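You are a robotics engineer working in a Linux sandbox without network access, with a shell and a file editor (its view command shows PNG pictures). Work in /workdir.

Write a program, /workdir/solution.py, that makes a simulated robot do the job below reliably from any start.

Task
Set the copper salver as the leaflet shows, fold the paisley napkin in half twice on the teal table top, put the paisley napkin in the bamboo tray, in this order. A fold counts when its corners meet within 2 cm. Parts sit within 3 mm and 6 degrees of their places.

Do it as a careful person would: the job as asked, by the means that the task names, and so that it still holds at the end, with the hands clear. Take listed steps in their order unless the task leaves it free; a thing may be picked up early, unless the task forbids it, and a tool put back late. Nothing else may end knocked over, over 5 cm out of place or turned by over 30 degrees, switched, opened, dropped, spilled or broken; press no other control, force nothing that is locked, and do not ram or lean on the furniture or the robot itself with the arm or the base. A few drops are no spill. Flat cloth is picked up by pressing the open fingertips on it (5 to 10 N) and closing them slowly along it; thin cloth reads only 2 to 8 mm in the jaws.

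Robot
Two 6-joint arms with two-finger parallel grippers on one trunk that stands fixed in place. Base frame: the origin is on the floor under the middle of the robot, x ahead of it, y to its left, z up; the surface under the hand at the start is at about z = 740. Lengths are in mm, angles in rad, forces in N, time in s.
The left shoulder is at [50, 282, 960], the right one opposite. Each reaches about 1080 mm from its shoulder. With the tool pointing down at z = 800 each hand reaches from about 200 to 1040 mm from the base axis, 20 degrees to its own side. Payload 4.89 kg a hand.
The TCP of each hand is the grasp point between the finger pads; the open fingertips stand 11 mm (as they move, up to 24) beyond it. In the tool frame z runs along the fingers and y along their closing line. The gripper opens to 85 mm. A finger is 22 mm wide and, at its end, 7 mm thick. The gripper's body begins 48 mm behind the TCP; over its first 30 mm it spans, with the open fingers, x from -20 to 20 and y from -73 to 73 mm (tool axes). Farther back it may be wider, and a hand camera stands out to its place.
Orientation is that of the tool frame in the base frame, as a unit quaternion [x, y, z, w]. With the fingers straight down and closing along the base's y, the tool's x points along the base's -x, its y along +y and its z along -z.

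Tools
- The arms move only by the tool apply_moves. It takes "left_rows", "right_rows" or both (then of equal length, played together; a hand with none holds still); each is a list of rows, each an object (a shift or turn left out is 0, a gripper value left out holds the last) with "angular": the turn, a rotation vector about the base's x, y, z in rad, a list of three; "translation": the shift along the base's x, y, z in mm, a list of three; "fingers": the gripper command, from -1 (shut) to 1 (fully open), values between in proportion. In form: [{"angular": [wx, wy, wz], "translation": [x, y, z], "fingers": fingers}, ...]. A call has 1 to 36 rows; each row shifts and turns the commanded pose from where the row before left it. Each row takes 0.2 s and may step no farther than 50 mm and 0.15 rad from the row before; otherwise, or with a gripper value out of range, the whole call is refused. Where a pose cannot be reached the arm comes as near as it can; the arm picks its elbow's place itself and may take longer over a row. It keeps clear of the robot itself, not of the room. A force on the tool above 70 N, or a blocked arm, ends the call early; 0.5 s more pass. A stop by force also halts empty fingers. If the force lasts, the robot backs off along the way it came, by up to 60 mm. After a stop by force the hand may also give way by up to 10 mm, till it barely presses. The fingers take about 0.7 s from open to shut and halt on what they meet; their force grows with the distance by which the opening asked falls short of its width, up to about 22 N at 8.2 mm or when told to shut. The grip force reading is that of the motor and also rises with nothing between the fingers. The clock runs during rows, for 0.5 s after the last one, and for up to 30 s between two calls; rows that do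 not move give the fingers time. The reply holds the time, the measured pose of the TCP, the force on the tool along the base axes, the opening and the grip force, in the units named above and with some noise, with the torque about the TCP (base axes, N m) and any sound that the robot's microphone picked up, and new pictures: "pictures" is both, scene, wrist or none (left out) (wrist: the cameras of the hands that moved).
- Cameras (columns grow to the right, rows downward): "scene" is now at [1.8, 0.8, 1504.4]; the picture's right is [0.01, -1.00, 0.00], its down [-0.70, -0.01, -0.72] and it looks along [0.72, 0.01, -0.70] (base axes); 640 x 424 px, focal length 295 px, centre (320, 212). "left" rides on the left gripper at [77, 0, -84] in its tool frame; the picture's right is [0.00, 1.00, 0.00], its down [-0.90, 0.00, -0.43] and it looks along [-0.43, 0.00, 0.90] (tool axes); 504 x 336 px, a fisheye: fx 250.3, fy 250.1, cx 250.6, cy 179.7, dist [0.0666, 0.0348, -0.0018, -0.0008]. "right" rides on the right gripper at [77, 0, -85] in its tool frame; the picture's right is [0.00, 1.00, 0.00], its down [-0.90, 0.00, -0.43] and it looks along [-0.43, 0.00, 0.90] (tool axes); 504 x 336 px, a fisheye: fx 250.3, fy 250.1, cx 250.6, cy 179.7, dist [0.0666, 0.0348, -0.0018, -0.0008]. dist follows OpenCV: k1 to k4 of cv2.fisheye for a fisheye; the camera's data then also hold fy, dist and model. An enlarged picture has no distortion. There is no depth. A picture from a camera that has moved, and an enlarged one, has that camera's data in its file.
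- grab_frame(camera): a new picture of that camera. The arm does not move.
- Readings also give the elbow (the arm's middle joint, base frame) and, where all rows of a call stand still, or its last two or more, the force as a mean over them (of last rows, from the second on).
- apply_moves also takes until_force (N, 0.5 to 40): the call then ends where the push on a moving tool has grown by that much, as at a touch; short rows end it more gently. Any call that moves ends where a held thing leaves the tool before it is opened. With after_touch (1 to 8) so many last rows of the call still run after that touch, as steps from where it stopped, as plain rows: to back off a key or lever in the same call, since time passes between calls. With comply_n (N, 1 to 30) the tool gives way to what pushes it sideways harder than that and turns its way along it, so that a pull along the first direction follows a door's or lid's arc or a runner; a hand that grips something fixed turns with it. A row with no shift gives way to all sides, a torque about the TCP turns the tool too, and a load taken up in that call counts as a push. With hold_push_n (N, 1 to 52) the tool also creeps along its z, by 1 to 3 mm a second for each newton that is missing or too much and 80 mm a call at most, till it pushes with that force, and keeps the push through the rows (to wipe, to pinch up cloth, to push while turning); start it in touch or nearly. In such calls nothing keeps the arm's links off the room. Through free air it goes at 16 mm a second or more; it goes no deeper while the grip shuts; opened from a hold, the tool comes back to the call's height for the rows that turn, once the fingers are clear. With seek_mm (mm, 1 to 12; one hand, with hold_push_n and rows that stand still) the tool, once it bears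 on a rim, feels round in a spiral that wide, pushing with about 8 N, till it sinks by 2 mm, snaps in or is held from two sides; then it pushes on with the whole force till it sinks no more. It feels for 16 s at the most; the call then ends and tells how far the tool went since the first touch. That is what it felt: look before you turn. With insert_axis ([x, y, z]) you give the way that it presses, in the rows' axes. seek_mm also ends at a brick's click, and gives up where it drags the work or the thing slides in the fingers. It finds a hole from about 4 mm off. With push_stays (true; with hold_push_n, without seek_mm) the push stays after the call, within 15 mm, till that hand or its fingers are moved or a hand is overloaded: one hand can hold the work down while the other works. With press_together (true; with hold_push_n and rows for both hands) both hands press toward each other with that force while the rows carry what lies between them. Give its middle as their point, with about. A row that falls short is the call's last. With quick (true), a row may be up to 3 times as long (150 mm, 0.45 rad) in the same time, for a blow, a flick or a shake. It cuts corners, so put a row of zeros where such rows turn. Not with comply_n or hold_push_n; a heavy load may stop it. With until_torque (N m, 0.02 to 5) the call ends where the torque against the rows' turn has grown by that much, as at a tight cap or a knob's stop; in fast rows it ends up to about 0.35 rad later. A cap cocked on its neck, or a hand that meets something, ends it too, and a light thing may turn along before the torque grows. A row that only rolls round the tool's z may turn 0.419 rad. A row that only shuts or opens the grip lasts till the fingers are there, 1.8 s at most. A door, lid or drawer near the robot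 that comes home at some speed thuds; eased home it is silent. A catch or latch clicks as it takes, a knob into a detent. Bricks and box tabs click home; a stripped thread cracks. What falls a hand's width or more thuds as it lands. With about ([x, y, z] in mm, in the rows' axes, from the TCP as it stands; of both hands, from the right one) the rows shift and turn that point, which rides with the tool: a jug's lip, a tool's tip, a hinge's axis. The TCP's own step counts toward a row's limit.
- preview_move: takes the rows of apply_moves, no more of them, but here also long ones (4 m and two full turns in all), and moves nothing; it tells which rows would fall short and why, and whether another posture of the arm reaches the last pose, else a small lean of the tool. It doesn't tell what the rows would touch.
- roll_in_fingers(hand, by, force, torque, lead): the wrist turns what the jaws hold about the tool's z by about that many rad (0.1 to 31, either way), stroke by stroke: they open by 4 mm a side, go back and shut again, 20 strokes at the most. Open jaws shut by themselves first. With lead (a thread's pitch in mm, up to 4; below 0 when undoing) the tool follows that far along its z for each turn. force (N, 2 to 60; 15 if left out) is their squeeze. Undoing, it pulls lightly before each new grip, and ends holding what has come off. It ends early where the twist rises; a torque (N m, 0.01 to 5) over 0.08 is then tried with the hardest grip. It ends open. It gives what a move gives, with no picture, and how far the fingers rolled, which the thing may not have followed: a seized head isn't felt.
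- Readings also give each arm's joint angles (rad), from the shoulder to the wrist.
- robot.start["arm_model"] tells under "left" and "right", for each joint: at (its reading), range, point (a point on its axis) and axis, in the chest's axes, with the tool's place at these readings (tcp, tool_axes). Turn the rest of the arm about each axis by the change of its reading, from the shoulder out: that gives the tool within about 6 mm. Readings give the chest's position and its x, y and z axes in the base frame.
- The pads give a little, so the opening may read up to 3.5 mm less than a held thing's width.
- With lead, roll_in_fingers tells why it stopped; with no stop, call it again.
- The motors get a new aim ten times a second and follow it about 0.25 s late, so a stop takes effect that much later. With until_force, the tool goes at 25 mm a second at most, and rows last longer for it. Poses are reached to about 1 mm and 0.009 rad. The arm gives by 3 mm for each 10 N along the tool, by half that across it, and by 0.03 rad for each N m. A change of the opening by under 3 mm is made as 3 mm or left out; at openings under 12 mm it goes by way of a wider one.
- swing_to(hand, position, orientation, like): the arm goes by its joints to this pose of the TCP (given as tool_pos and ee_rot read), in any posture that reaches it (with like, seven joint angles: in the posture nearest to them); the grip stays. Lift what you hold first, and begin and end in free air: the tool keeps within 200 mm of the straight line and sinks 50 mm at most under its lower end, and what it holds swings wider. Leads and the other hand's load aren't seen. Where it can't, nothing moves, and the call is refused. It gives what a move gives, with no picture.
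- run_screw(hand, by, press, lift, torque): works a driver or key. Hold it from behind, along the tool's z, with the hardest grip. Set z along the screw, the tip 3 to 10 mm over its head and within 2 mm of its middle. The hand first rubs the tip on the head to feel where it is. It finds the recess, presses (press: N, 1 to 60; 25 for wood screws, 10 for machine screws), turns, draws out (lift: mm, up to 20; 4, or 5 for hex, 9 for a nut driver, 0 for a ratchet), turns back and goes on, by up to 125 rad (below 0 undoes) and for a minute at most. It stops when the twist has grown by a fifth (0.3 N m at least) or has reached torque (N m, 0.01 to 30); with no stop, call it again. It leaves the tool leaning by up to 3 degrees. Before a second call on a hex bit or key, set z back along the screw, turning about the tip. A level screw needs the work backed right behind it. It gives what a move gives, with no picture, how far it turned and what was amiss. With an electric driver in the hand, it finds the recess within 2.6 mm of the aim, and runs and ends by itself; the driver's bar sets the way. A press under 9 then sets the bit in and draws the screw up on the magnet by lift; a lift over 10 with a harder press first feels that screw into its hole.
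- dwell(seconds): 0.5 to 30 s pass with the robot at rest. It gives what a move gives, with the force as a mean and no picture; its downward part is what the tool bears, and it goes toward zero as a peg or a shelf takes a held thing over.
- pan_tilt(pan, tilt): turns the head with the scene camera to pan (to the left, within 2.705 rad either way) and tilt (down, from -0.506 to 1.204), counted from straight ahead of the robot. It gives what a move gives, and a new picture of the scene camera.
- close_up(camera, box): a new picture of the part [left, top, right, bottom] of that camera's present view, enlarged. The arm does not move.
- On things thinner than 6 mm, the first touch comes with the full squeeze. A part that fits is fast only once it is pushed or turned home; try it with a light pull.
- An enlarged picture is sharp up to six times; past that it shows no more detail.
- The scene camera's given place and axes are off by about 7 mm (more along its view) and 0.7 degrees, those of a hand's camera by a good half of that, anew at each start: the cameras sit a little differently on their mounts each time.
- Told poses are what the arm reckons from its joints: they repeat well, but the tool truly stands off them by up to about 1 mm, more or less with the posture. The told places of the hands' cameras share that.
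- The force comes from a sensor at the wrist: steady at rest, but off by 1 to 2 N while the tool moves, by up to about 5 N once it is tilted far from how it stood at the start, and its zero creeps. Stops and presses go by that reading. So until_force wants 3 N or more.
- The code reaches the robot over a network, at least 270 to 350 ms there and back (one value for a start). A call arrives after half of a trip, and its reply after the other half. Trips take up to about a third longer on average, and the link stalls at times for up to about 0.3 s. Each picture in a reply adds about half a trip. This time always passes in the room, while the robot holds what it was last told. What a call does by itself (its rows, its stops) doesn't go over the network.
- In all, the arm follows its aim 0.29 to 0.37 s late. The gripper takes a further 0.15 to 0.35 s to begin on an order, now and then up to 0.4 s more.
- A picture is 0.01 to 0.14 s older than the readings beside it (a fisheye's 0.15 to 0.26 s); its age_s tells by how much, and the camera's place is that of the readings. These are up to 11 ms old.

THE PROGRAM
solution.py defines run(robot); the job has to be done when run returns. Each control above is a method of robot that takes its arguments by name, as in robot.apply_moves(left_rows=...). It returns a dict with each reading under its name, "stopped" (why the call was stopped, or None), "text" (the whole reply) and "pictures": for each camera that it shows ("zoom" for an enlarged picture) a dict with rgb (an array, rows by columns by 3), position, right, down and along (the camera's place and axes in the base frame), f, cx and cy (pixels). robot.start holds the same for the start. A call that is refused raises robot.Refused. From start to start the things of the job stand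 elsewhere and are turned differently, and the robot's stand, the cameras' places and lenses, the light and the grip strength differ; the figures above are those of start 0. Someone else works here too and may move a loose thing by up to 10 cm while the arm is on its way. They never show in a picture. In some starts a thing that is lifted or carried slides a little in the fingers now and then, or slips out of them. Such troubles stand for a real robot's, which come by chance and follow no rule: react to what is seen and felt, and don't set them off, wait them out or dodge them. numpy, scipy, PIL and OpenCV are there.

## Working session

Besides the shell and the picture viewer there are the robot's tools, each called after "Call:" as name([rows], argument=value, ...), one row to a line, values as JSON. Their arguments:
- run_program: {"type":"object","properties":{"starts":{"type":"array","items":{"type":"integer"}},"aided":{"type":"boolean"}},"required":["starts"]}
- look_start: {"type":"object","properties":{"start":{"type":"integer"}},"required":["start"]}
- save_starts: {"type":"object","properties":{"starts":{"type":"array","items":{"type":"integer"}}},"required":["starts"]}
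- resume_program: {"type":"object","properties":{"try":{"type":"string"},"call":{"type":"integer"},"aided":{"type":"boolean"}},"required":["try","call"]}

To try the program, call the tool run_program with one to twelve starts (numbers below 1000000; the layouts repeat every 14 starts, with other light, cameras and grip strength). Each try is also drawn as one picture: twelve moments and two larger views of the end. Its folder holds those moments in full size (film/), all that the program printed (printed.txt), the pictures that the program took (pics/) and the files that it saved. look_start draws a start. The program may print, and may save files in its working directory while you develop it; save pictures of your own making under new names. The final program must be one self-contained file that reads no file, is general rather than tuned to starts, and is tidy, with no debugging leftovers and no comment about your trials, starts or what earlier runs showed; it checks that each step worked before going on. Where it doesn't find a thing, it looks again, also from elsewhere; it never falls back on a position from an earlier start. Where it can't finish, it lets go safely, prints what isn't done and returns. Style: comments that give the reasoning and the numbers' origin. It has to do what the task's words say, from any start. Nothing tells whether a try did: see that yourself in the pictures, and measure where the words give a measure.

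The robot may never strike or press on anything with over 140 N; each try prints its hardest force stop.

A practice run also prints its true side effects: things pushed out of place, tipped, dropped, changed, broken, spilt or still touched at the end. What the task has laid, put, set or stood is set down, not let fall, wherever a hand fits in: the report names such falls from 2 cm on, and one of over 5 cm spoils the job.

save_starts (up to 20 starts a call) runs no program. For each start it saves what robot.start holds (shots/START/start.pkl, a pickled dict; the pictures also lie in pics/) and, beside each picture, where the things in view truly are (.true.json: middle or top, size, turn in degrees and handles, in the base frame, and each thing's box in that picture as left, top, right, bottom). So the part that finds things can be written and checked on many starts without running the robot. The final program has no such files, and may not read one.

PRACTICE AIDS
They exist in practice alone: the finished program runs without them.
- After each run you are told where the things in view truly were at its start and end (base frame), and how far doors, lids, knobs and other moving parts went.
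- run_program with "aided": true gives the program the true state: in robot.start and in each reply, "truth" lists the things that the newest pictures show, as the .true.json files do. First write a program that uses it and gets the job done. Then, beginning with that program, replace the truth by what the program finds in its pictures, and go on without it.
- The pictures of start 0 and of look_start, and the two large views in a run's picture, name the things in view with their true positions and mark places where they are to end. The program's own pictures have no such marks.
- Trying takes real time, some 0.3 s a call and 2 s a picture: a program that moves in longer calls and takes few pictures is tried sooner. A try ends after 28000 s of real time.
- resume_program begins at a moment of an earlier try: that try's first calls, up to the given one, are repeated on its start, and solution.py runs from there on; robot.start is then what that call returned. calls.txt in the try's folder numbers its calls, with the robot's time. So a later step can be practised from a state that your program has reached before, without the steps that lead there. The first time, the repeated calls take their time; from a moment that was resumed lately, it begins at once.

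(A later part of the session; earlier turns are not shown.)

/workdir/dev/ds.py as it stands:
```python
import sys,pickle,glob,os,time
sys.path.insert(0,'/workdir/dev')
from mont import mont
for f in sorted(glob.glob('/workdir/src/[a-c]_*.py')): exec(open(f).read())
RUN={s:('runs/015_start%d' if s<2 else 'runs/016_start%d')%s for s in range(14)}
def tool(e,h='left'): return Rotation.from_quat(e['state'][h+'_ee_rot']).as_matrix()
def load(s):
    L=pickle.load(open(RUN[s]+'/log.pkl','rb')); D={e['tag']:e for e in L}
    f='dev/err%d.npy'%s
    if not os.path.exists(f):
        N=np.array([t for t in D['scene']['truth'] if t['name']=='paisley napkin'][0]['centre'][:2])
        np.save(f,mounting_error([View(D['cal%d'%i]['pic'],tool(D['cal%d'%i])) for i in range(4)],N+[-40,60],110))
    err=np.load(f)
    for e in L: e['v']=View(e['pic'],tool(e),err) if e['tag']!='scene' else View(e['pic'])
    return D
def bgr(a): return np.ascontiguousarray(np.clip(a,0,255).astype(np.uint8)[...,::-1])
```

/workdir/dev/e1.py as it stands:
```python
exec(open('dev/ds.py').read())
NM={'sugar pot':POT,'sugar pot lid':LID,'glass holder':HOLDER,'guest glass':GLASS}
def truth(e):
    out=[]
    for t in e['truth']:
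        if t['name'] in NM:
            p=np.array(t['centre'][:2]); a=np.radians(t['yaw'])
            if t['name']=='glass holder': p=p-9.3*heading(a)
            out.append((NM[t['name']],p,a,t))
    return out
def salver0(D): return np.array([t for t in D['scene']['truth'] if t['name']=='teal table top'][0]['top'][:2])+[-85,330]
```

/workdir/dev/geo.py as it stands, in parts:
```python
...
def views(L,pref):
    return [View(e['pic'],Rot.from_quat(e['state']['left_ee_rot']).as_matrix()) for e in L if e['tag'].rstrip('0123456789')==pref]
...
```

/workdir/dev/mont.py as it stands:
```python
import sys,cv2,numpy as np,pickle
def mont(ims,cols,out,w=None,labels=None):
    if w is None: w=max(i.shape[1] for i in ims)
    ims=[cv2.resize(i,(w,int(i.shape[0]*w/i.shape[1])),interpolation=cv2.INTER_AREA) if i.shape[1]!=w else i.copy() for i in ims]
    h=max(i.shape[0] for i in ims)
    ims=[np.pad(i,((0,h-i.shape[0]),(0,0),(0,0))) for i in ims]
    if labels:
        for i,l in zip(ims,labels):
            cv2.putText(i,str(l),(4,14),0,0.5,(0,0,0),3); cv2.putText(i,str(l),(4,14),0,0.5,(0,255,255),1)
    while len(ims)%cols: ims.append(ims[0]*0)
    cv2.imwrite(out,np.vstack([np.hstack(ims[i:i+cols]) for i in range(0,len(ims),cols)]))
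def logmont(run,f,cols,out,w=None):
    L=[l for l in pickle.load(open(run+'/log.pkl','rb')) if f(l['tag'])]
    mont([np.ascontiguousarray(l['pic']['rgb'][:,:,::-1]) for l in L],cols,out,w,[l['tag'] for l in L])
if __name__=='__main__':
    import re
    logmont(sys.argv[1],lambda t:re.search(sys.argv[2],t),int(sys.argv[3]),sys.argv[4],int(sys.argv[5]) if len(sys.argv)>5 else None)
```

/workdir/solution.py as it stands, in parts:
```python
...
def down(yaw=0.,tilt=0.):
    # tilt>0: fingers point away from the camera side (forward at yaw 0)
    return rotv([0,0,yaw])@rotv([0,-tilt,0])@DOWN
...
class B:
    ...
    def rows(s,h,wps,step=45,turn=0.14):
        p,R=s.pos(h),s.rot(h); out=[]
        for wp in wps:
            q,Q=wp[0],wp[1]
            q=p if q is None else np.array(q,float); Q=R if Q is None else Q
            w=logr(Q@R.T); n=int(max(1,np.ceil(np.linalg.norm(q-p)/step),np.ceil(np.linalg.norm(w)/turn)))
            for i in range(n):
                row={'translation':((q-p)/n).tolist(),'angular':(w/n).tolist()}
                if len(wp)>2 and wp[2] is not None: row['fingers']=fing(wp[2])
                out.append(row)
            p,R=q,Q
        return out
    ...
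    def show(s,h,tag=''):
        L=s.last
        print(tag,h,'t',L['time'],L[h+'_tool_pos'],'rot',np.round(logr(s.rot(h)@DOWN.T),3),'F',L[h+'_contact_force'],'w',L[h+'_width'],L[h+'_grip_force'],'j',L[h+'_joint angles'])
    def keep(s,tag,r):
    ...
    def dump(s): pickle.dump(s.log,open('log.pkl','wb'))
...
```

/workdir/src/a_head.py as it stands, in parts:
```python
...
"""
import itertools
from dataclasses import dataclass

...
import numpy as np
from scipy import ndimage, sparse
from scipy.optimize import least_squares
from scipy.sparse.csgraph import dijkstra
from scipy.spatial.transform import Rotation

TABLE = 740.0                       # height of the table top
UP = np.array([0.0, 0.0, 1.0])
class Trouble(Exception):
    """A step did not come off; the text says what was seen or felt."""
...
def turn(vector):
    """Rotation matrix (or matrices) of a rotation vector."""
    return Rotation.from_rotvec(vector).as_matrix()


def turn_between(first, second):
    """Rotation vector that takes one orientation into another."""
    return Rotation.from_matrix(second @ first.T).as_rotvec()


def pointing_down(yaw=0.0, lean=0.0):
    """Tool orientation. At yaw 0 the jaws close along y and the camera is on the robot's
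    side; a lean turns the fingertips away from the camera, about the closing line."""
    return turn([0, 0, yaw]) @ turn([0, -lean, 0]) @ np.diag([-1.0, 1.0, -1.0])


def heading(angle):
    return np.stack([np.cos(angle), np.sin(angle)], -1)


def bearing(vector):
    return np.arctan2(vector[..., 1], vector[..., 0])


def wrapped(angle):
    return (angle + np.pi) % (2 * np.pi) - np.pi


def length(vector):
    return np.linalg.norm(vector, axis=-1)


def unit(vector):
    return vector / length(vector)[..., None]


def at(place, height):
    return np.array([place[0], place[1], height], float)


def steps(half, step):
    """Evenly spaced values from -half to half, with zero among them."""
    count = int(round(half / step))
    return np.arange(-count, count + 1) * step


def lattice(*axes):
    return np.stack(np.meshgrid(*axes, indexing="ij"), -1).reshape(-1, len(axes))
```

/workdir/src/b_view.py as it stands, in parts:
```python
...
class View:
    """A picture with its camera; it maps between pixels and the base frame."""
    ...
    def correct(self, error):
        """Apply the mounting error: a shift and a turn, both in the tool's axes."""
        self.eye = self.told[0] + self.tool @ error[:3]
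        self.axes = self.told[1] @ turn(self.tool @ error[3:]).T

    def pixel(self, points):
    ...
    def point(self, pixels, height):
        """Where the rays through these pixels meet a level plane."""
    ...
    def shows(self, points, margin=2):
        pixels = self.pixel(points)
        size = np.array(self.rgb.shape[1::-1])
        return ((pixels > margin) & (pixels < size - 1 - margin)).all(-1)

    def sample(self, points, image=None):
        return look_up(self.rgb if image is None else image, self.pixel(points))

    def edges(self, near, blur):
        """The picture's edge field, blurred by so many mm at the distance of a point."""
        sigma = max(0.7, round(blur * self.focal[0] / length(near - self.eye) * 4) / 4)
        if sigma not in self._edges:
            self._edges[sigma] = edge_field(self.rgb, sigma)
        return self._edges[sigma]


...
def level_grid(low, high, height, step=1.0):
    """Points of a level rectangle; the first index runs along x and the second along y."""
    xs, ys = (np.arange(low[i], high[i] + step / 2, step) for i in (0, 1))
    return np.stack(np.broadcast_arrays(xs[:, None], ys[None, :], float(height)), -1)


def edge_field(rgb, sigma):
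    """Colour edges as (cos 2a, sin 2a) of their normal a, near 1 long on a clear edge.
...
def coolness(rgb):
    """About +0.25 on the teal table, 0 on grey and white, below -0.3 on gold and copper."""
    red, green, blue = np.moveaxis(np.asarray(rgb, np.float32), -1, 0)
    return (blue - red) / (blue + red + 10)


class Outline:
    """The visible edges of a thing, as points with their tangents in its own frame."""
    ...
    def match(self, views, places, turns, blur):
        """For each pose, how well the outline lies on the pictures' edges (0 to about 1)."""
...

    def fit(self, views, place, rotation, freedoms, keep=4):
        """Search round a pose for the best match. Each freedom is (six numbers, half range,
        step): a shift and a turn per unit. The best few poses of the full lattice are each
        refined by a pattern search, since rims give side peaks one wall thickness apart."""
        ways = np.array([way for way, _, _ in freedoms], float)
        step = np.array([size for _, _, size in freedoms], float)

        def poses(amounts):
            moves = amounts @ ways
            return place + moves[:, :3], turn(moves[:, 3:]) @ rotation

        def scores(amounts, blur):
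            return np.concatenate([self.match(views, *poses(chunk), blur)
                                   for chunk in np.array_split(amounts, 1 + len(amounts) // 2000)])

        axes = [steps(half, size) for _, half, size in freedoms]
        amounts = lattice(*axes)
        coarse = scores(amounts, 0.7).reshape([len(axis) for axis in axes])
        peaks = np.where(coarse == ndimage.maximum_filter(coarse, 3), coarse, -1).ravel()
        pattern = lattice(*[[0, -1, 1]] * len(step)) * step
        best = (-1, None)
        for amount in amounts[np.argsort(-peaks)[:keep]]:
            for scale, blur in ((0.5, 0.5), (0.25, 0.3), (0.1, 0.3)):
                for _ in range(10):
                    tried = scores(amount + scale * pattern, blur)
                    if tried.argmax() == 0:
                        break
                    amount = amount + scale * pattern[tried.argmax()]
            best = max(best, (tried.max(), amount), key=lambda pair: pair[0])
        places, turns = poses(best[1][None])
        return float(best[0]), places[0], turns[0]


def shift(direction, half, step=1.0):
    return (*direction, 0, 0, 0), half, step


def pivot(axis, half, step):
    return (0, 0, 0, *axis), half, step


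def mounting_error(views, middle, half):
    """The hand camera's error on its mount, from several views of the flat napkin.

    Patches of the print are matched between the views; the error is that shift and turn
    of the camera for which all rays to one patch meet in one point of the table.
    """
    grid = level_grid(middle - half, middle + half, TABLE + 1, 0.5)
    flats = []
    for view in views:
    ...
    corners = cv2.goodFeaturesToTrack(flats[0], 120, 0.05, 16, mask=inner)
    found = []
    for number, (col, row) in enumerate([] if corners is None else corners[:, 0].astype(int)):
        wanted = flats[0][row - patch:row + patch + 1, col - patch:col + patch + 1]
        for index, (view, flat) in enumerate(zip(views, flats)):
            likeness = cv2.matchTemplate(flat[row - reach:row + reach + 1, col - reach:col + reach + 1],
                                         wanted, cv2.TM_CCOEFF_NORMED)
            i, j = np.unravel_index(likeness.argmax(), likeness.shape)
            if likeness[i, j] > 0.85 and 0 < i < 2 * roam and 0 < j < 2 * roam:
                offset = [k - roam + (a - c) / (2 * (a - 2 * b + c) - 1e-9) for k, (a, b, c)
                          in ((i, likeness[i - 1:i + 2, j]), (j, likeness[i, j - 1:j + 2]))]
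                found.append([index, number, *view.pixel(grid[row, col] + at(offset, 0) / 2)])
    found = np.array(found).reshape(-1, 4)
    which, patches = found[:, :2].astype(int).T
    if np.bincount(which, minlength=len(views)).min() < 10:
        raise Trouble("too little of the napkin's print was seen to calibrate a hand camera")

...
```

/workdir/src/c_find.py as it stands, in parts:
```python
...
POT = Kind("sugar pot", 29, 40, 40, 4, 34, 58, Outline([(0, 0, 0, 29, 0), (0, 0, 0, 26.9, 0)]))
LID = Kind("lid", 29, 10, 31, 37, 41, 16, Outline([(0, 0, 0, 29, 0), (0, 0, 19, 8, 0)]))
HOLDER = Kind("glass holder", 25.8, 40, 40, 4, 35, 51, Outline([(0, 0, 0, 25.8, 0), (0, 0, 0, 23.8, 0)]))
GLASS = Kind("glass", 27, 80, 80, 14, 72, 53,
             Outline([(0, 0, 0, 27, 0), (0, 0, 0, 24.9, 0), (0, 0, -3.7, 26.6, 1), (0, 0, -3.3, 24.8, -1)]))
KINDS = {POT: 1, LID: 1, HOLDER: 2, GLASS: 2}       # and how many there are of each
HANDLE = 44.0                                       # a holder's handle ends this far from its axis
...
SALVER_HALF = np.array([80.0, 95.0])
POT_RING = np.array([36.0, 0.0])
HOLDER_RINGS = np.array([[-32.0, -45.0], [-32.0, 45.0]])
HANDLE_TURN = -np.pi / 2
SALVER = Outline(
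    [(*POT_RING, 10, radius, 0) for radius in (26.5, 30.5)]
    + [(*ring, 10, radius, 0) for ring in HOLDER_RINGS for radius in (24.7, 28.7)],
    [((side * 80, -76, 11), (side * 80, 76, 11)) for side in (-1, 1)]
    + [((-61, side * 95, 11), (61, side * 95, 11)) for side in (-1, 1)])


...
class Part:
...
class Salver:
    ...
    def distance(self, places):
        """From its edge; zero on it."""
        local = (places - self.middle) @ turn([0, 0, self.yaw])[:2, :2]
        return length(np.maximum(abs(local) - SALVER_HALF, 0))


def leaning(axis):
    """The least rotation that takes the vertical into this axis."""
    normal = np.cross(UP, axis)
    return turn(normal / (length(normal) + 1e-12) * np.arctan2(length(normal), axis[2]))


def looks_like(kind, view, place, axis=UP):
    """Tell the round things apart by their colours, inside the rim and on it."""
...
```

```bash
cd /workdir; cat > dev/e4.py <<'E'
exec(open('dev/e1.py').read())
X,Y,Z=np.eye(3); np.set_printoptions(precision=1,suppress=True,linewidth=170)
JK=[POT,LID,HOLDER,HOLDER,GLASS,GLASS]
for s in range(14):
    D=load(s); T0=truth(D['scene']); obs=[]
    for tag,e in D.items():
        v=e['v']
        if tag.startswith('sur'): T=T0
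        elif tag.endswith('prez') or tag.endswith('postz'): T=[t for t in truth(e) if t[0] is JK[int(tag[1])]]
        else: continue
        for k,q,_,t in T:
            P=at(q,t['foot_top_z'][0]+k.rim)
            if not v.shows(P,60) or t['tilt']>0 or (tag.startswith('sur') and v.pixel(P)[1]>200): continue
            sc,p,_=k.outline.fit([v],P,np.eye(3),[shift(X,7),shift(Y,7)],keep=2)
            if sc>0.4: obs.append((v,v.pixel(p),P,tag[0]=='j'))
    def res(err):
        o=[]
        for v,u,P,_ in obs: v.correct(err); o.append((v.point(u,P[2])-P)[:2])
        return np.ravel(o)
    e0=np.load('dev/err%d.npy'%s); r=least_squares(res,e0,loss='soft_l1',f_scale=.7,x_scale=[1,1,1,.005,.005,.005]); m=np.array([o[3] for o in obs]); R=r.fun.reshape(-1,2)
    print(s,len(obs),'cal',e0*[1,1,1,1e3,1e3,1e3],'best',r.x*[1,1,1,1e3,1e3,1e3],'rms sur',R[~m].std(0),'close',np.sqrt((R[m]**2).mean(0)))
    np.save('dev/best%d.npy'%s,r.x)
E
python3 dev/e4.py
```

```text
0 14 cal [ -0.4   0.7  -3.   -2.8  -5.6 -12.1] best [  1.8   0.3  -6.5 -12.5  -6.5  -0. ] rms sur [0.9 0.7] close [0.3 0.8]
1 19 cal [ 3.3 -1.3 -5.8 -8.3 -6.3 -1.6] best [ 0.5  0.4 -3.4  3.6  2.3 -0.9] rms sur [0.9 0.5] close [0.5 0.8]
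2 34 cal [  5.4  -2.3  -3.7 -16.5   3.1  10. ] best [  7.   -1.3  -3.4 -11.   -1.7   1.8] rms sur [0.9 0.8] close [0.7 0.5]
3 29 cal [ -0.4  -3.8  -1.4   5.4  -3.  -14.2] best [-0.3 -3.2 -0.5  5.  -4.4 -7. ] rms sur [1.2 0.9] close [1.6 0.6]
4 30 cal [ 1.8  1.3 -2.2  2.1  3.2 -3. ] best [ 2.5  0.2 -1.  -2.4  2.1 -3.9] rms sur [0.8 1. ] close [0.7 0.4]
5 27 cal [ -0.9  -1.4   6.1   2.6  -2.1 -12.1] best [ -0.1  -2.    6.4  -3.6  -1.2 -10.2] rms sur [0.9 0.7] close [0.8 1. ]
6 29 cal [-2.7  2.8  0.1 -7.2  8.1 -4.6] best [ -2.    1.9  -0.3 -13.8  12.    0.1] rms sur [0.6 0.7] close [0.8 0.5]
7 23 cal [ 1.   3.3  1.5  2.7  6.6 -6. ] best [-0.2  4.3  0.2  1.5  8.7 -0.8] rms sur [1.1 1.2] close [0.2 0.5]
8 26 cal [ 3.8  2.   1.5  3.3  0.8 -5.7] best [ 4.3  0.9 -1.9 -4.9  9.4  4.8] rms sur [0.7 0.5] close [0.7 0.4]
9 29 cal [ 2.9  4.1 -2.3 -4.3 -1.7 19.9] best [  2.9   0.7  -5.  -11.9   9.6   7.8] rms sur [1.1 1.1] close [0.8 0.5]
10 27 cal [-1.9 -2.7  4.6  3.3  0.3 -8.8] best [-1.5 -3.   5.3 -5.1  1.7 -0.9] rms sur [1. 1.] close [0.8 0.7]
11 24 cal [  5.9  -1.9  -2.1  -2.   -3.2 -15.7] best [ 6.7  0.  -3.4  1.6 -4.6 -3.3] rms sur [0.9 0.8] close [0.9 0.6]
12 29 cal [-2.4 -2.5  1.4 -9.1 -5.1  4.5] best [-3.4 -2.5 -0.5 -5.4  4.5  8.9] rms sur [1.1 0.7] close [0.5 0.9]
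13 25 cal [-2.5 -3.8 -2.7  0.1 -0.1 -5.4] best [ 0.6 -3.8 -3.5 -4.5 -4.8 -1.5] rms sur [0.5 0.4] close [0.7 0.5]
```

```bash
cd /workdir; sed -i "s#err=np.load(f)#err=np.load(f if not os.path.exists('dev/best%d.npy'%s) else 'dev/best%d.npy'%s)#" dev/ds.py; python3 - <<'E'
exec(open('dev/e1.py').read())
X,Y,Z=np.eye(3)
L=pickle.load(open('runs/003_start0/log.pkl','rb')); D={e['tag']:e for e in L}
fix=np.array([2.255,1.43,-5.3,-3.4e-3,-9.6e-3,3.7e-3]); ims=[]
def side(v,c,a,zs,rs):
    P=np.zeros((len(zs),len(rs),3)); P[...,:2]=c+rs[None,:,None]*heading(a); P[...,2]=zs[:,None]
    t=bgr(v.sample(P))
    for i,z in enumerate(zs):
        for j,r in enumerate(rs):
            if abs(z/10-round(z/10))<.005 and abs(r/10-round(r/10))<.005: cv2.circle(t,(j,i),1,(0,0,255),-1)
    return t
for tag in('lidz2','salverz2','salverz1'):
    v=View(D[tag]['pic'],tool(D[tag]),fix); ims.append(side(v,np.array([740,170])-9.3*heading(np.radians(85)),np.radians(85),np.arange(790,730,-.2),np.arange(-30,50,.2)))
for tag,c in(('potz2',(726.4,66.3)),('glassz2',(853,380.3)),('holderz2',(720.9,408.4))):
    v=View(D[tag]['pic'],tool(D[tag]),fix); ims.append(side(v,np.array(c),np.pi/2,np.arange(790,730,-.2),np.arange(-40,40,.2)))
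mont(ims,3,'m0.png')
E
```

```text
(no output)
```

View /workdir/m0.png

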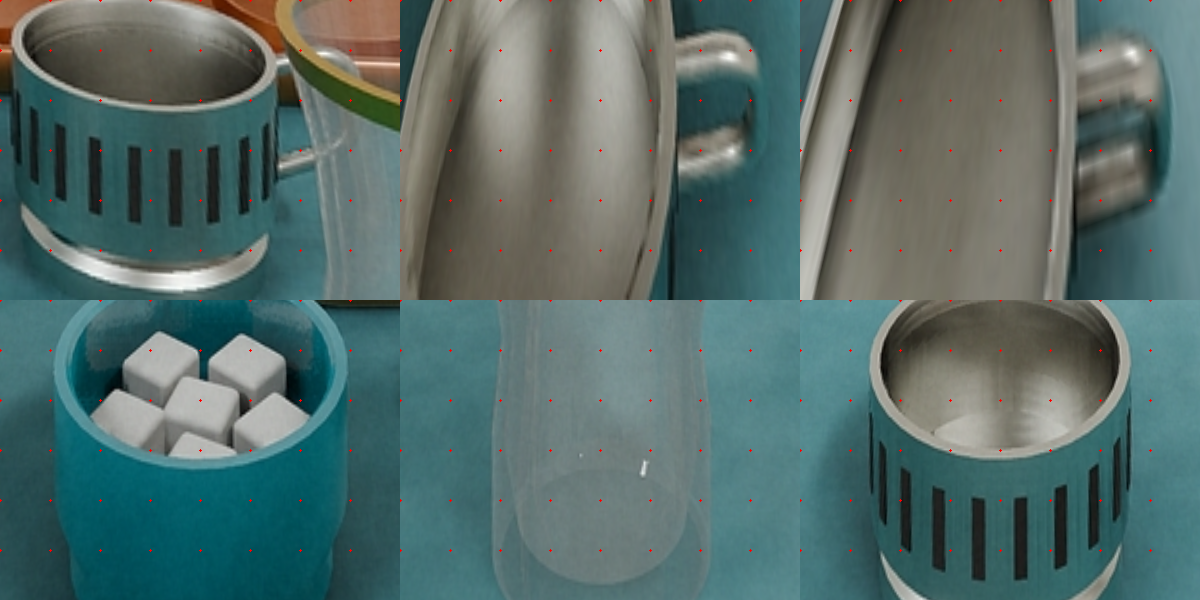

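```bash
cd /workdir; python3 - <<'E'
s=open('src/b_view.py').read()
s=s.replace("def fit(self, views, place, rotation, freedoms, keep=4):","def fit(self, views, place, rotation, freedoms, grain=1.0, keep=4):")
s=s.replace("coarse = scores(amounts, 0.7)","coarse = scores(amounts, 0.7 * grain)")
s=s.replace("""            for scale, blur in ((0.5, 0.5), (0.25, 0.3), (0.1, 0.3)):
                for _ in range(10):
                    tried = scores(amount + scale * pattern, blur)
                    if tried.argmax() == 0:
                        break
                    amount = amount + scale * pattern[tried.argmax()]
""","""            for fineness in (0.5 * grain, 0.3, 0.1):
                for _ in range(12):
                    nearby = amount + pattern * fineness / grain
                    tried = scores(nearby, max(fineness, 0.3))
                    amount = nearby[tried.argmax()]
                    if tried.argmax() == 0:
                        break
""")
open('src/b_view.py','w').write(s)
s=open('src/c_find.py').read()
s+='''
def find_handle(view, place, axis):
    """The direction of a holder's handle: a grey wire, 4 mm thick, that leaves the rim
    2 mm under its top and runs level for 14 mm. None if no direction stands out."""
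    frame = leaning(axis)
    angles = np.radians(np.arange(0, 360, 0.5))
    out, aside = (heading(angles + quarter) @ frame[:, :2].T for quarter in (0, np.pi / 2))
    wire = place - 2 * axis + out[:, None] * np.arange(28.5, 40)[:, None]

    def greyness(offset):
        return np.exp(-(coolness(view.sample(wire + offset * aside[:, None])) / 0.14) ** 2).mean(-1)

    score = (greyness(-0.8) + greyness(0.8)) / 2 - np.maximum(greyness(-6), greyness(6)) / 2
    flanks = Outline(lines=[((28, side, -2), (39, side, -2)) for side in (-1.9, 1.9)])
    score += flanks.match([view], np.tile(place, (len(angles), 1)), frame @ turn(angles[:, None] * UP), 0.4)
    score = ndimage.gaussian_filter1d(score, 3, mode="wrap")
    best = score.argmax()
    others = score[abs(wrapped(angles - angles[best])) > 0.4].max()
    return out[best], score[best], others


def fit_part(kind, views, guess, span=7):
    """A part's rim near a guess, however it leans (up to 30 degrees): score, place, axis."""
    ray = unit(guess - views[0].eye)
    level = [shift((1, 0, 0), span), shift((0, 1, 0), span)]
    upright = kind.outline.fit(views, guess, np.eye(3), level + [shift(ray, 3, 3)])
    loose = [shift((1, 0, 0), span, 2), shift((0, 1, 0), span, 2), shift(ray, 6, 6),
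             pivot((1, 0, 0), 0.45, 0.15), pivot((0, 1, 0), 0.45, 0.15)]
    return upright, kind.outline.fit(views, guess, np.eye(3), loose, grain=2, keep=6)


def fit_held(kind, view, expected, axis, jaws):
    """A held part: the flat pads leave it free to slide between them and to swing about
    their closing line. It can sink 30 mm before it is out of them."""
    forward = np.cross(jaws, UP)
    freedoms = [shift(forward, 7), shift(UP, 18), pivot(jaws, 0.3, 0.06), shift(jaws, 0, 1)]
    return kind.outline.fit([view], expected - 13 * UP, leaning(axis), freedoms)


def fit_salver(views, guess, span):
    freedoms = [shift((1, 0, 0), span), shift((0, 1, 0), span), shift(UP, 0, 1), pivot(UP, span / 150, 0.012)]
    return SALVER.fit(views, at(guess.middle, TABLE), turn([0, 0, guess.yaw]), freedoms, keep=2)
'''
open('src/c_find.py','w').write(s)
E
cat > dev/e5.py <<'E'
exec(open('dev/e1.py').read())
X,Y,Z=np.eye(3); np.set_printoptions(precision=1,suppress=True,linewidth=190)
JK=[POT,LID,HOLDER,HOLDER,GLASS,GLASS]
from collections import defaultdict
R=defaultdict(list); tm=defaultdict(float)
for s in range(14):
    D=load(s); S=salver0(D)
    for tag,e in D.items():
        v=e['v']
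        if tag[0]!='j': continue
        k=JK[int(tag[1])]; tcp=np.array(e['state']['left_tool_pos']); c=[t for t in truth(e) if t[0] is k]
        if not c: continue
        _,q,a,t=min(c,key=lambda t:length(t[1]-tcp[:2])); P=at(q,t['centre'][2]-k.top/2+k.rim); t0=time.time(); w=tag[4:]
        if w in('prez','postz'):
            u,l=fit_part(k,[v],P+[2,-3,0]); row=[u[0]*10,*(u[1]-P),l[0]*10,*(l[1]-P),np.degrees(np.arccos(l[2][2,2]))]
            if t['tilt']>0: print(s,tag,t['tilt'],np.array(row))
            else: R[k.name+w].append(row)
            p,ax=u[1],UP
        elif w in('liftz','overz') and e['state']['left_width']>5:
            T=tool(e); sc,p,r=fit_held(k,v,tcp+[0,0,5 if k is not LID else -32],UP,T[:,1]); row=[sc*10,*(p-P),np.degrees(np.arccos(r[2,2]))-t['tilt']]; ax=r[:,2]
            if abs(np.array(row[1:])).max()>3: print(s,tag,t['tilt'],np.array(row))
            else: R[k.name+'held'].append(row)
        elif w=='over' and not(s==13 and int(tag[1])>2):
            sc,p,r=fit_salver([v],Salver(S+[2,-1],.01),4); R['salver'+tag[1]].append([sc*10,*(p-at(S,740)),np.degrees(bearing(r[:,0]))]); k=None
        else: continue
        if k is HOLDER and t['tilt']<3:
            d,sc,ot=find_handle(v,p,ax); R['handle'+w].append([np.degrees(wrapped(bearing(d)-a)),sc*10,ot*10,(sc-ot)*10])
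        tm[w]+=time.time()-t0
for k in sorted(R):
    a=np.array(R[k]); print('%-20s'%k,len(a),a.min(0),a.max(0),'mean',a.mean(0))
print(dict(tm))
E
time python3 dev/e5.py
```

```text
0 j0a1liftz 0 [ 4.4 -2.2  0.4  4.5  2.8]
0 j0a1overz 0 [ 4.9  3.9  0.6 -2.6  2.4]
0 j1a0overz 0 [ 2.9  0.4  0.1  0.8 12.7]
1 j0a0liftz 0 [  5.2   6.1  -2.6 -10.5   1.7]
1 j0a0overz 0 [ 4.7  5.4  0.9 -8.5  0.3]
1 j1a0liftz 0 [ 4.7  2.9  0.5 -5.   0.3]
1 j1a0overz 0 [  2.6  -1.7   0.3 -13.3  13.4]
1 j2a0liftz 0 [ 7.1 -0.6 -3.  -5.1  0. ]
1 j2a0overz 0 [ 6.2 -1.3  4.8 -4.9  0. ]
1 j3a0liftz 0 [ 6.8  2.8 -1.5 -4.8  0.3]
1 j3a0overz 0 [ 5.9 -0.9  4.  -5.1  0. ]
1 j4a0liftz 0 [ 6.3 -0.1 -2.2 -4.2  0.3]
1 j4a0overz 0 [ 5.4 -0.7 -2.3 -4.2  0.3]
1 j5a0liftz 1 [ 6.2 -0.7 -2.4 -3.5 -0.7]
1 j5a0overz 1 [ 5.6 -0.8 -2.1 -3.8 -0.3]
2 j1a0overz 1 [ 3.2 -3.2 -0.4  2.2 -1. ]
3 j0a0overz 0 [ 5.2  2.7  0.8 -6.3  2.1]
4 j3a0overz 0 [ 4.2  0.2  3.1 -4.5  2.8]
5 j2a0overz 7 [ 5.   0.8 -3.9 -1.6 -1.5]
5 j2a0postz 6 [ 5.7  1.7 -1.   0.8  5.8  1.9  1.9  2.5 48.5]
6 j0a0liftz 0 [ 4.3 -2.2  0.6  2.1  4.1]
6 j1a0overz 0 [ 2.3 -2.8 -0.2 -3.3 17.5]
6 j3a0overz 0 [ 4.2  0.6  5.6 -7.2  5.2]
7 j0a0liftz 0 [ 5.4  3.4 -2.2 -4.2  1.4]
7 j0a0postz 7 [ 3.4  6.3  2.2 -7.   5.   2.5  1.   0.5  7. ]
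7 j1a0overz 2 [ 3.  -0.4 -0.1  0.3  3.8]
7 j1a0postz 23 [ 3.2  3.3  0.5 -6.9  5.5 -2.1 -0.6  1.2 23.7]
7 j2a0liftz 51 [  2.3  -5.    3.9  -5.3 -34.2]
8 j0a0liftz 0 [ 5.4  3.9 -0.5 -4.3  1.7]
8 j1a0overz 0 [ 2.6 -1.1 -0.2  5.7 10.3]
8 j2a0liftz 0 [ 4.2  0.9  2.1 -2.9  3.1]
9 j0a0liftz 0 [ 4.4  3.9  1.3 -1.5  2.1]
10 j0a0overz 0 [ 5.2  3.7 -0.9 -6.3  1.4]
11 j1a0overz 0 [  2.4  -1.4  -0.6 -34.3  19.3]
11 j3a0liftz 0 [ 4.3 -1.1  1.6 -2.4  3.4]
11 j4a0liftz 0 [ 5.1 -0.4  1.3  3.5  0. ]
11 j4a0overz 1 [ 5.  -1.1  1.8  3.2 -0.7]
11 j5a0liftz 0 [ 5.6 -0.1  1.5  3.1  0. ]
13 j1a0overz 0 [ 3.  -1.5 -1.   0.4  3.4]
13 j2a0overz 0 [ 4.5 -0.5  3.5 -5.   3.4]
13 j3a0postz 24 [  3.    0.2 -11.6   1.9   6.7  -1.2   6.3  -5.7  23.7]
13 j4a0postz 8 [ 4.3 -0.2 -5.7 -0.3  5.8 -0.2 -4.9  3.2  4.8]
13 j5a0postz 1 [ 6.6  1.1 -1.1  0.   6.7  1.  -0.9  0.5  1.5]
glass holderheld     39 [ 5.  -2.2 -2.8 -2.  -1. ] [7.7 1.8 3.  2.1 1. ] mean [ 6.1  0.1 -0.2 -0.1  0.3]
glass holderpostz    22 [ 5.5 -2.4 -1.1 -5.   4.2 -2.4 -4.1 -4.4  0.4] [ 7.8  1.6  3.8  2.7  7.8  3.2  5.  10.7 45. ] mean [ 7.2 -0.1  0.6 -0.2  6.2  0.1  0.4  1.8 11.7]
glass holderprez     28 [ 5.8 -1.8 -2.2 -4.6  4.8 -2.2 -3.9 -4.6  0. ] [ 8.2  1.7  0.9  2.5  8.3  1.6  1.4  4.6 48.4] mean [ 7.   0.2 -0.6  0.1  6.9 -0.3 -0.8  0.2  6.2]
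glassheld            42 [ 4.8 -1.5 -0.8 -0.8 -1. ] [6.7 1.4 1.7 2.9 1. ] mean [5.8 0.  0.4 0.8 0. ]
glasspostz           22 [ 5.3 -1.4 -1.5 -3.5  4.4 -1.4 -2.4 -6.   0.4] [ 6.6  1.7  1.6  4.   6.6  1.7  2.3  4.  51.2] mean [5.9 0.2 0.3 1.3 5.7 0.3 0.2 0.6 4.2]
glassprez            25 [ 5.9 -1.6 -1.8 -3.6  5.5 -1.6 -1.6 -3.3  0. ] [7.2 1.5 1.2 3.3 7.2 1.5 1.3 3.3 4.2] mean [6.6 0.  0.2 0.8 6.6 0.  0.2 1.  0.6]
handleliftz          25 [-2.   6.   4.   1.3] [ 4.  10.5  5.5  6.3] mean [0.2 8.9 4.5 4.4]
handleoverz          23 [-4.   5.   3.8  0.9] [ 3.  10.8  5.7  6.1] mean [0.  8.  4.5 3.5]
handlepostz          22 [-0.5  8.3  0.5  6.8] [ 1.  12.2  2.2 11.5] mean [ 0.1 10.4  1.4  9. ]
handleprez           28 [-1.5  7.5  0.6  3.5] [ 1.5 12.5  4.4 11.5] mean [-0.  11.1  1.8  9.3]
lidheld              19 [ 2.8 -2.7 -1.1 -0.6 -1. ] [5.2 0.8 0.9 2.4 1.4] mean [ 4.2 -0.7 -0.2  0.6  0.4]
lidpostz             13 [ 6.2 -2.6 -0.9 -3.4  6.3 -2.5 -0.8 -3.1  0. ] [7.7 1.8 0.7 3.9 7.8 1.6 0.7 3.6 0.6] mean [ 7.  -0.5  0.1  1.2  7.  -0.5  0.1  1.2  0.4]
lidprez              15 [ 6.5 -2.5 -0.6 -3.9  6.6 -2.4 -0.5 -3.6  0. ] [8.4 1.9 0.9 3.6 8.5 1.7 0.9 3.3 0.6] mean [ 7.7 -0.4  0.2  0.9  7.8 -0.4  0.2  0.9  0.4]
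salver0              14 [ 2.7 -1.3 -1.6 -5.6 -2. ] [ 3.8  3.6  0.7 -1.2  0.4] mean [ 3.2  0.1 -0.3 -2.5 -0.1]
salver1              14 [ 3.2 -0.8 -1.1 -8.4 -1.1] [4.1 2.3 0.9 0.8 0.6] mean [ 3.7  0.1 -0.1 -3.4  0. ]
salver2              13 [ 1.5 -0.5 -1.7 -4.4 -0.8] [3.1 3.8 0.9 0.6 1.3] mean [ 2.2  0.9 -0.4 -2.   0. ]
salver3              11 [ 1.3 -1.7 -5.9 -2.5 -0.2] [1.9 2.9 0.8 1.1 0.4] mean [ 1.6  1.6 -2.3 -0.7  0. ]
salver4              11 [ 2.3  1.   0.5 -1.9 -0.1] [3.  3.3 3.4 3.5 0.2] mean [ 2.7  2.1  1.9 -0.4  0.1]
salver5              11 [ 1.9 -0.9 -3.1 -7.9 -0.5] [2.5 3.2 2.2 0.3 0.4] mean [ 2.2  1.7 -0.1 -2.8  0. ]
sugar potheld        18 [ 4.5 -2.4 -1.4 -2.4 -1. ] [6.4 2.6 1.2 1.8 2.4] mean [ 5.5  0.  -0.2 -0.3  0.2]
sugar potpostz       13 [  4.7  -2.   -0.3  -4.6   4.  -14.2  -2.9  -5.7   5. ] [ 6.   1.6  0.9  2.4  4.9  1.9  1.7 13.6 40.5] mean [ 5.5 -0.1  0.2 -0.2  4.4 -8.5 -0.7  7.  25.7]
sugar potprez        15 [  3.9  -1.1  -0.7  -5.9   3.7  -6.7  -2.5 -23.    0.9] [ 6.1  3.6  1.   1.4  4.5 10.1  3.7  3.5 50.2] mean [ 5.4  0.2  0.  -0.5  4.1  1.5  0.1 -9.3 18.9]
{'prez': 117.17188668251038, 'liftz': 36.64230465888977, 'over': 25.53005814552307, 'overz': 33.092955589294434, 'postz': 104.82158279418945}
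real	5m18.651s
user	5m16.062s
sys	0m5.018s
```

```bash
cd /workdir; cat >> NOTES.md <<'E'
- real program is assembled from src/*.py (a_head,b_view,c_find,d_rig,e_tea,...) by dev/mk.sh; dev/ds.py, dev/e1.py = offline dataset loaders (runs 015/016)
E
python3 - <<'E'
s=open('src/a_head.py').read()
s=s.replace("import itertools\n","import copy\n").replace("from scipy import ndimage, sparse","from scipy import ndimage").replace("from scipy.sparse.csgraph import dijkstra\n","")
s=s.replace('''def heading(angle):''','''def leaning(axis):
    """The least rotation that takes the vertical into this axis."""
    normal = np.cross(UP, axis)
    return turn(normal / (length(normal) + 1e-12) * np.arctan2(length(normal), axis[2]))


def heading(angle):''')
open('src/a_head.py','w').write(s)

s=open('src/b_view.py').read()
s=s.replace('''    def edges(self, near, blur):''','''    def recoloured(self, image):
        """The same view with another image in place of the picture."""
        other = copy.copy(self)
        other.rgb, other._edges = image, {}
        return other

    def edges(self, near, blur):''')
s=s.replace('''    def fit(self, views, place, rotation, freedoms, grain=1.0, keep=4):''','''    def fit(self, views, place, rotation, freedoms, grain=1.0, keep=4, stiffness=0.0):''')
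s=s.replace('''        refined by a pattern search, since rims give side peaks one wall thickness apart."""''','''        refined by a pattern search, since rims give side peaks one wall thickness apart.
        Grain is the lattice's step in mm; stiffness is what a turn costs, in score per rad."""''')
s=s.replace('''            return np.concatenate([self.match(views, *poses(chunk), blur)
                                   for chunk in np.array_split(amounts, 1 + len(amounts) // 2000)])
''','''            matches = [self.match(views, *poses(chunk), blur)
                       for chunk in np.array_split(amounts, 1 + len(amounts) // 1000)]
            return np.concatenate(matches) - stiffness * length(amounts @ ways[:, 3:])
''')
s=s.replace('''        return float(best[0]), places[0], turns[0]''','''        return float(self.match(views, places, turns, 0.3)[0]), places[0], turns[0]''')
s=s.replace("""            if likeness[i, j] > 0.85 and""","""            if likeness[i, j] > 0.88 and""")
s=s.replace('''def mounting_error(''','''def best_rectangle(share, grid, size, band=None):
    """Where a rectangle of this size covers most of a mask and leaves least of it just outside:
    score (1 at best), middle and yaw. With a band, only so broad a frame of it counts."""
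    step = grid[1, 0, 0] - grid[0, 0, 0]
    axis = steps(length(np.array(size)) / 2 + 25, step)
    spots = lattice(axis, axis)
    best = (-1, None, None)
    for yaw in np.radians(np.arange(-45, 45, 3)):
        beyond = (abs(spots @ turn([0, 0, yaw])[:2, :2]) - np.array(size) / 2).max(-1)
        inside, outside = (beyond < 0) & (beyond > -(band or 1e9)), (beyond > 4) & (beyond < 22)
        kernel = (inside / inside.sum() - outside / outside.sum()).reshape(len(axis), -1)
        score = cv2.filter2D(share.astype(np.float32), -1, kernel, borderType=cv2.BORDER_CONSTANT)
        peak = np.unravel_index(score.argmax(), score.shape)
        best = max(best, (float(score[peak]), grid[peak][:2], yaw), key=lambda one: one[0])
    return best


def mounting_error(''')
open('src/b_view.py','w').write(s)

s=open('src/c_find.py').read()
a=s.index("def leaning(axis)"); 
s=s[:a]
s=s.replace("""SALVER = Outline(
    [(*POT_RING, 10, radius, 0) for radius in (26.5, 30.5)]
    + [(*ring, 10, radius, 0) for ring in HOLDER_RINGS for radius in (24.7, 28.7)],
    [((side * 80, -76, 11), (side * 80, 76, 11)) for side in (-1, 1)]
    + [((-61, side * 95, 11), (61, side * 95, 11)) for side in (-1, 1)])
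""","""SALVER = Outline(lines=[((side * 79.7, -76, 10.5), (side * 79.7, 76, 10.5)) for side in (-1, 1)]
                 + [((-61, side * 94.7, 10.5), (61, side * 94.7, 10.5)) for side in (-1, 1)])
""")
s+='''def is_copper(rgb):
    """Copper is a deep orange; the bamboo and the gold rims have far more green in them."""
    return (coolness(rgb) < -0.3) & (rgb[..., 1] < 0.68 * rgb[..., 0].astype(float))


def looks_like(kind, view, place, axis=UP):
    """Tell the round things apart by their colours, inside the rim and on it."""
    def ring(radii):
        spots = heading(np.linspace(0, 2 * np.pi, 48, endpoint=False))[:, None] * np.array(radii)[:, None]
        return coolness(view.sample(place + spots @ leaning(axis)[:, :2].T))

    low, middle, high = np.percentile(ring(np.arange(3, kind.radius - 5, 2)), [15, 50, 85])
    rim = ring(kind.radius - np.array([0.5, 1.0, 1.5]))
    if kind is POT:         # white sugar in a teal rim
        return -0.3 < low < 0.12 and np.median(rim.max(-1)) > 0.15
    if kind is LID:         # teal all over
        return middle > 0.15 and np.median(rim.max(-1)) > 0.12
    if kind is HOLDER:      # bare metal
        return middle > -0.35 and high < 0.15 and np.median(rim) < 0.15
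    gold = np.median(rim.min(-1))
    return gold < min(0.05, middle - 0.1) or (gold < -0.2 and middle > -0.55)


def round_things(views, kind, low, high, slack=0.0):
    """Circles of a kind's rim in a rectangle, at the height of a part that stands on the table:
    (score, place, clearest view), best first. Slack, in mm, admits parts that lean."""
    grid = level_grid(low, high, TABLE + kind.rim + 4 * slack)
    axis = steps(kind.radius + 6, 1.0)
    spots = lattice(axis, axis)
    radii = [kind.radius] if kind is LID else [kind.radius + 0.2, kind.radius - 2.3]
    ring = sum(np.exp(-0.5 * ((length(spots) - radius) / (0.6 + slack / 2)) ** 2) for radius in radii)
    kernels = (heading(2 * bearing(spots[:, ::-1])) * ring[:, None] / ring.sum()).reshape(len(axis), -1, 2)
    maps = []
    for view in views:
        field = edge_field(view.sample(grid), 0.8 + slack / 2) * view.shows(grid, 4)[..., None]
        score = sum(cv2.filter2D(field[..., i], -1, kernels[..., i]) for i in (0, 1))
        maps.append(score)
    # Views must agree on a circle, which tells its height; but the fingers or a glass may
    # hide it in some, so the best two decide. They may differ by 2 mm from the arm's own error.
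    score = np.sort([ndimage.maximum_filter(one, 3) for one in maps], 0)[-2:].mean(0)
    score = cv2.GaussianBlur(score, (0, 0), 0.7)
    rows, cols = np.nonzero((score == ndimage.maximum_filter(score, 15)) & (score > 0.18))
    found = []
    for i, j in zip(rows, cols):
        view = views[np.argmax([one[max(i - 1, 0):i + 2, max(j - 1, 0):j + 2].max() for one in maps])]
        if looks_like(kind, view, grid[i, j]):
            found.append((float(score[i, j]), grid[i, j], view))
    return sorted(found, key=lambda one: -one[0])


def find_handle(view, place, axis, expected=None):
    """The direction of a holder's handle: a grey wire, 4 mm thick, that leaves the rim
    2 mm under its top and runs level for 14 mm. None if no direction stands out."""
    frame = leaning(axis)
    angles = np.radians(np.arange(0, 360, 0.5))
    out, aside = (heading(angles + quarter) @ frame[:, :2].T for quarter in (0, np.pi / 2))
    wire = place - 2 * axis + out[:, None] * np.arange(28.5, 40)[:, None]

    def greyness(offset):
        return np.exp(-(coolness(view.sample(wire + offset * aside[:, None])) / 0.14) ** 2).mean(-1)

    score = (greyness(-0.8) + greyness(0.8)) / 2 - np.maximum(greyness(-6), greyness(6)) / 2
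    flanks = Outline(lines=[((28, side, -2), (39, side, -2)) for side in (-1.9, 1.9)])
    score += flanks.match([view], np.tile(place, (len(angles), 1)), frame @ turn(angles[:, None] * UP), 0.4)
    score = ndimage.gaussian_filter1d(score, 3, mode="wrap")
    if expected is not None:
        score[out @ expected < np.cos(0.45)] = 0
    best = score.argmax()
    rival = score[abs(wrapped(angles - angles[best])) > 0.4].max()
    return out[best] if score[best] > max(0.55, rival + 0.15) else None


def fit_standing(kind, views, guess, span, axis=UP):
    """Score and Part for a rim at the guessed height and lean, within span mm of the guess."""
    freedoms = [shift((1, 0, 0), span), shift((0, 1, 0), span)]
    score, place, _ = kind.outline.fit(views, guess, leaning(axis), freedoms)
    return score, Part(kind, place, axis)


def fit_leaning(kind, views, guess, span):
    """Score and Part for a rim that may lean by 30 degrees. It takes views from two sides:
    one view of a circle fits two leans equally well."""
    freedoms = [shift((1, 0, 0), span, 2), shift((0, 1, 0), span, 2), shift(UP, 9, 3),
                pivot((1, 0, 0), 0.45, 0.15), pivot((0, 1, 0), 0.45, 0.15)]
    score, place, rotation = kind.outline.fit(views, guess, np.eye(3), freedoms, grain=2, keep=10)
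    return score, Part(kind, place, rotation[:, 2])


def fit_held(view, expected, jaws):
    """Score and Part for a part in the jaws. The flat pads leave it free to slide between
    them, down by as much as they overlap it, and to swing about their closing line; of the
    lid they hide too much to tell a swing."""
    kind = expected.kind
    depth = 8 if kind is LID else 16
    freedoms = [shift(np.cross(jaws, UP), 7), shift(UP, depth + 2), shift(jaws, 1)]
    if kind is not LID:
        freedoms.append(pivot(jaws, 0.24, 0.08))
    score, place, rotation = kind.outline.fit([view], expected.place - (depth - 3) * UP,
                                              leaning(expected.axis), freedoms, stiffness=0.3)
    return score, Part(kind, place, rotation[:, 2])


def fit_salver(views, guess, span):
    """Score and Salver, by its outer edge: the rings' shine changes with the view, while
    copper against teal is plain from everywhere."""
    plain = [view.recoloured(100 + 200 * np.clip(coolness(view.rgb), -0.45, 0.1)[..., None].repeat(2, -1))
             for view in views]
    grain = max(1.0, span / 6)
    freedoms = [shift((1, 0, 0), span, grain), shift((0, 1, 0), span, grain), pivot(UP, span / 120, grain / 80)]
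    score, place, rotation = SALVER.fit(plain, at(guess.middle, TABLE), turn([0, 0, guess.yaw]),
                                        freedoms, grain=grain, keep=2)
    return score, Salver(place[:2], float(bearing(rotation[:, 0])))

'''
open('src/c_find.py','w').write(s)
E
cat > src/d_rig.py <<'E'

# ---------------------------------------------------------------- the robot

SIDE = {"left": 1, "right": -1}
OPEN = 85.0
CLEAR = TABLE + 135         # TCP height from which the fingertips pass 30 mm over a loose glass
STILL = {"translation": [0, 0, 0]}


def arm_plane(hand, place, rotation):
    """Bearing of the plane in which the arm bends, and the wrist's place in that plane.

    The numbers are those of robot.start["arm_model"]: the arm turns about an upright axis at
    (60, +-420), its shoulder is 960 up, and the wrist, 242 behind the TCP, is 134 to the side.
    """
    wrist = place - 242 * rotation[..., 2] - np.array([60, 420 * SIDE[hand], 960])
    spread = np.maximum(length(wrist[..., :2]), 135)
    angle = bearing(wrist) + SIDE[hand] * np.arcsin(134 / spread)
    return angle, np.stack([np.sqrt(spread ** 2 - 134 ** 2), wrist[..., 2]], -1)


def roll_of(hand, place, rotation):
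    """The wrist's roll: the tool's yaw, counted from the arm's plane."""
    x, z = -rotation[..., 0], -rotation[..., 2]
    level = x[..., :2] - z[..., :2] * (x[..., 2] / (1 + z[..., 2]))[..., None]     # lean taken out
    return wrapped(bearing(level) - arm_plane(hand, place, rotation)[0])


def reachable(hand, place, rotation):
    """Upper arm and forearm make 817 mm, and a last link of 100 mm stands square to the tool.
    12 mm of the stretch and 0.2 rad of the roll's 3.05 are kept in reserve."""
    angle, wrist = arm_plane(hand, place, rotation)
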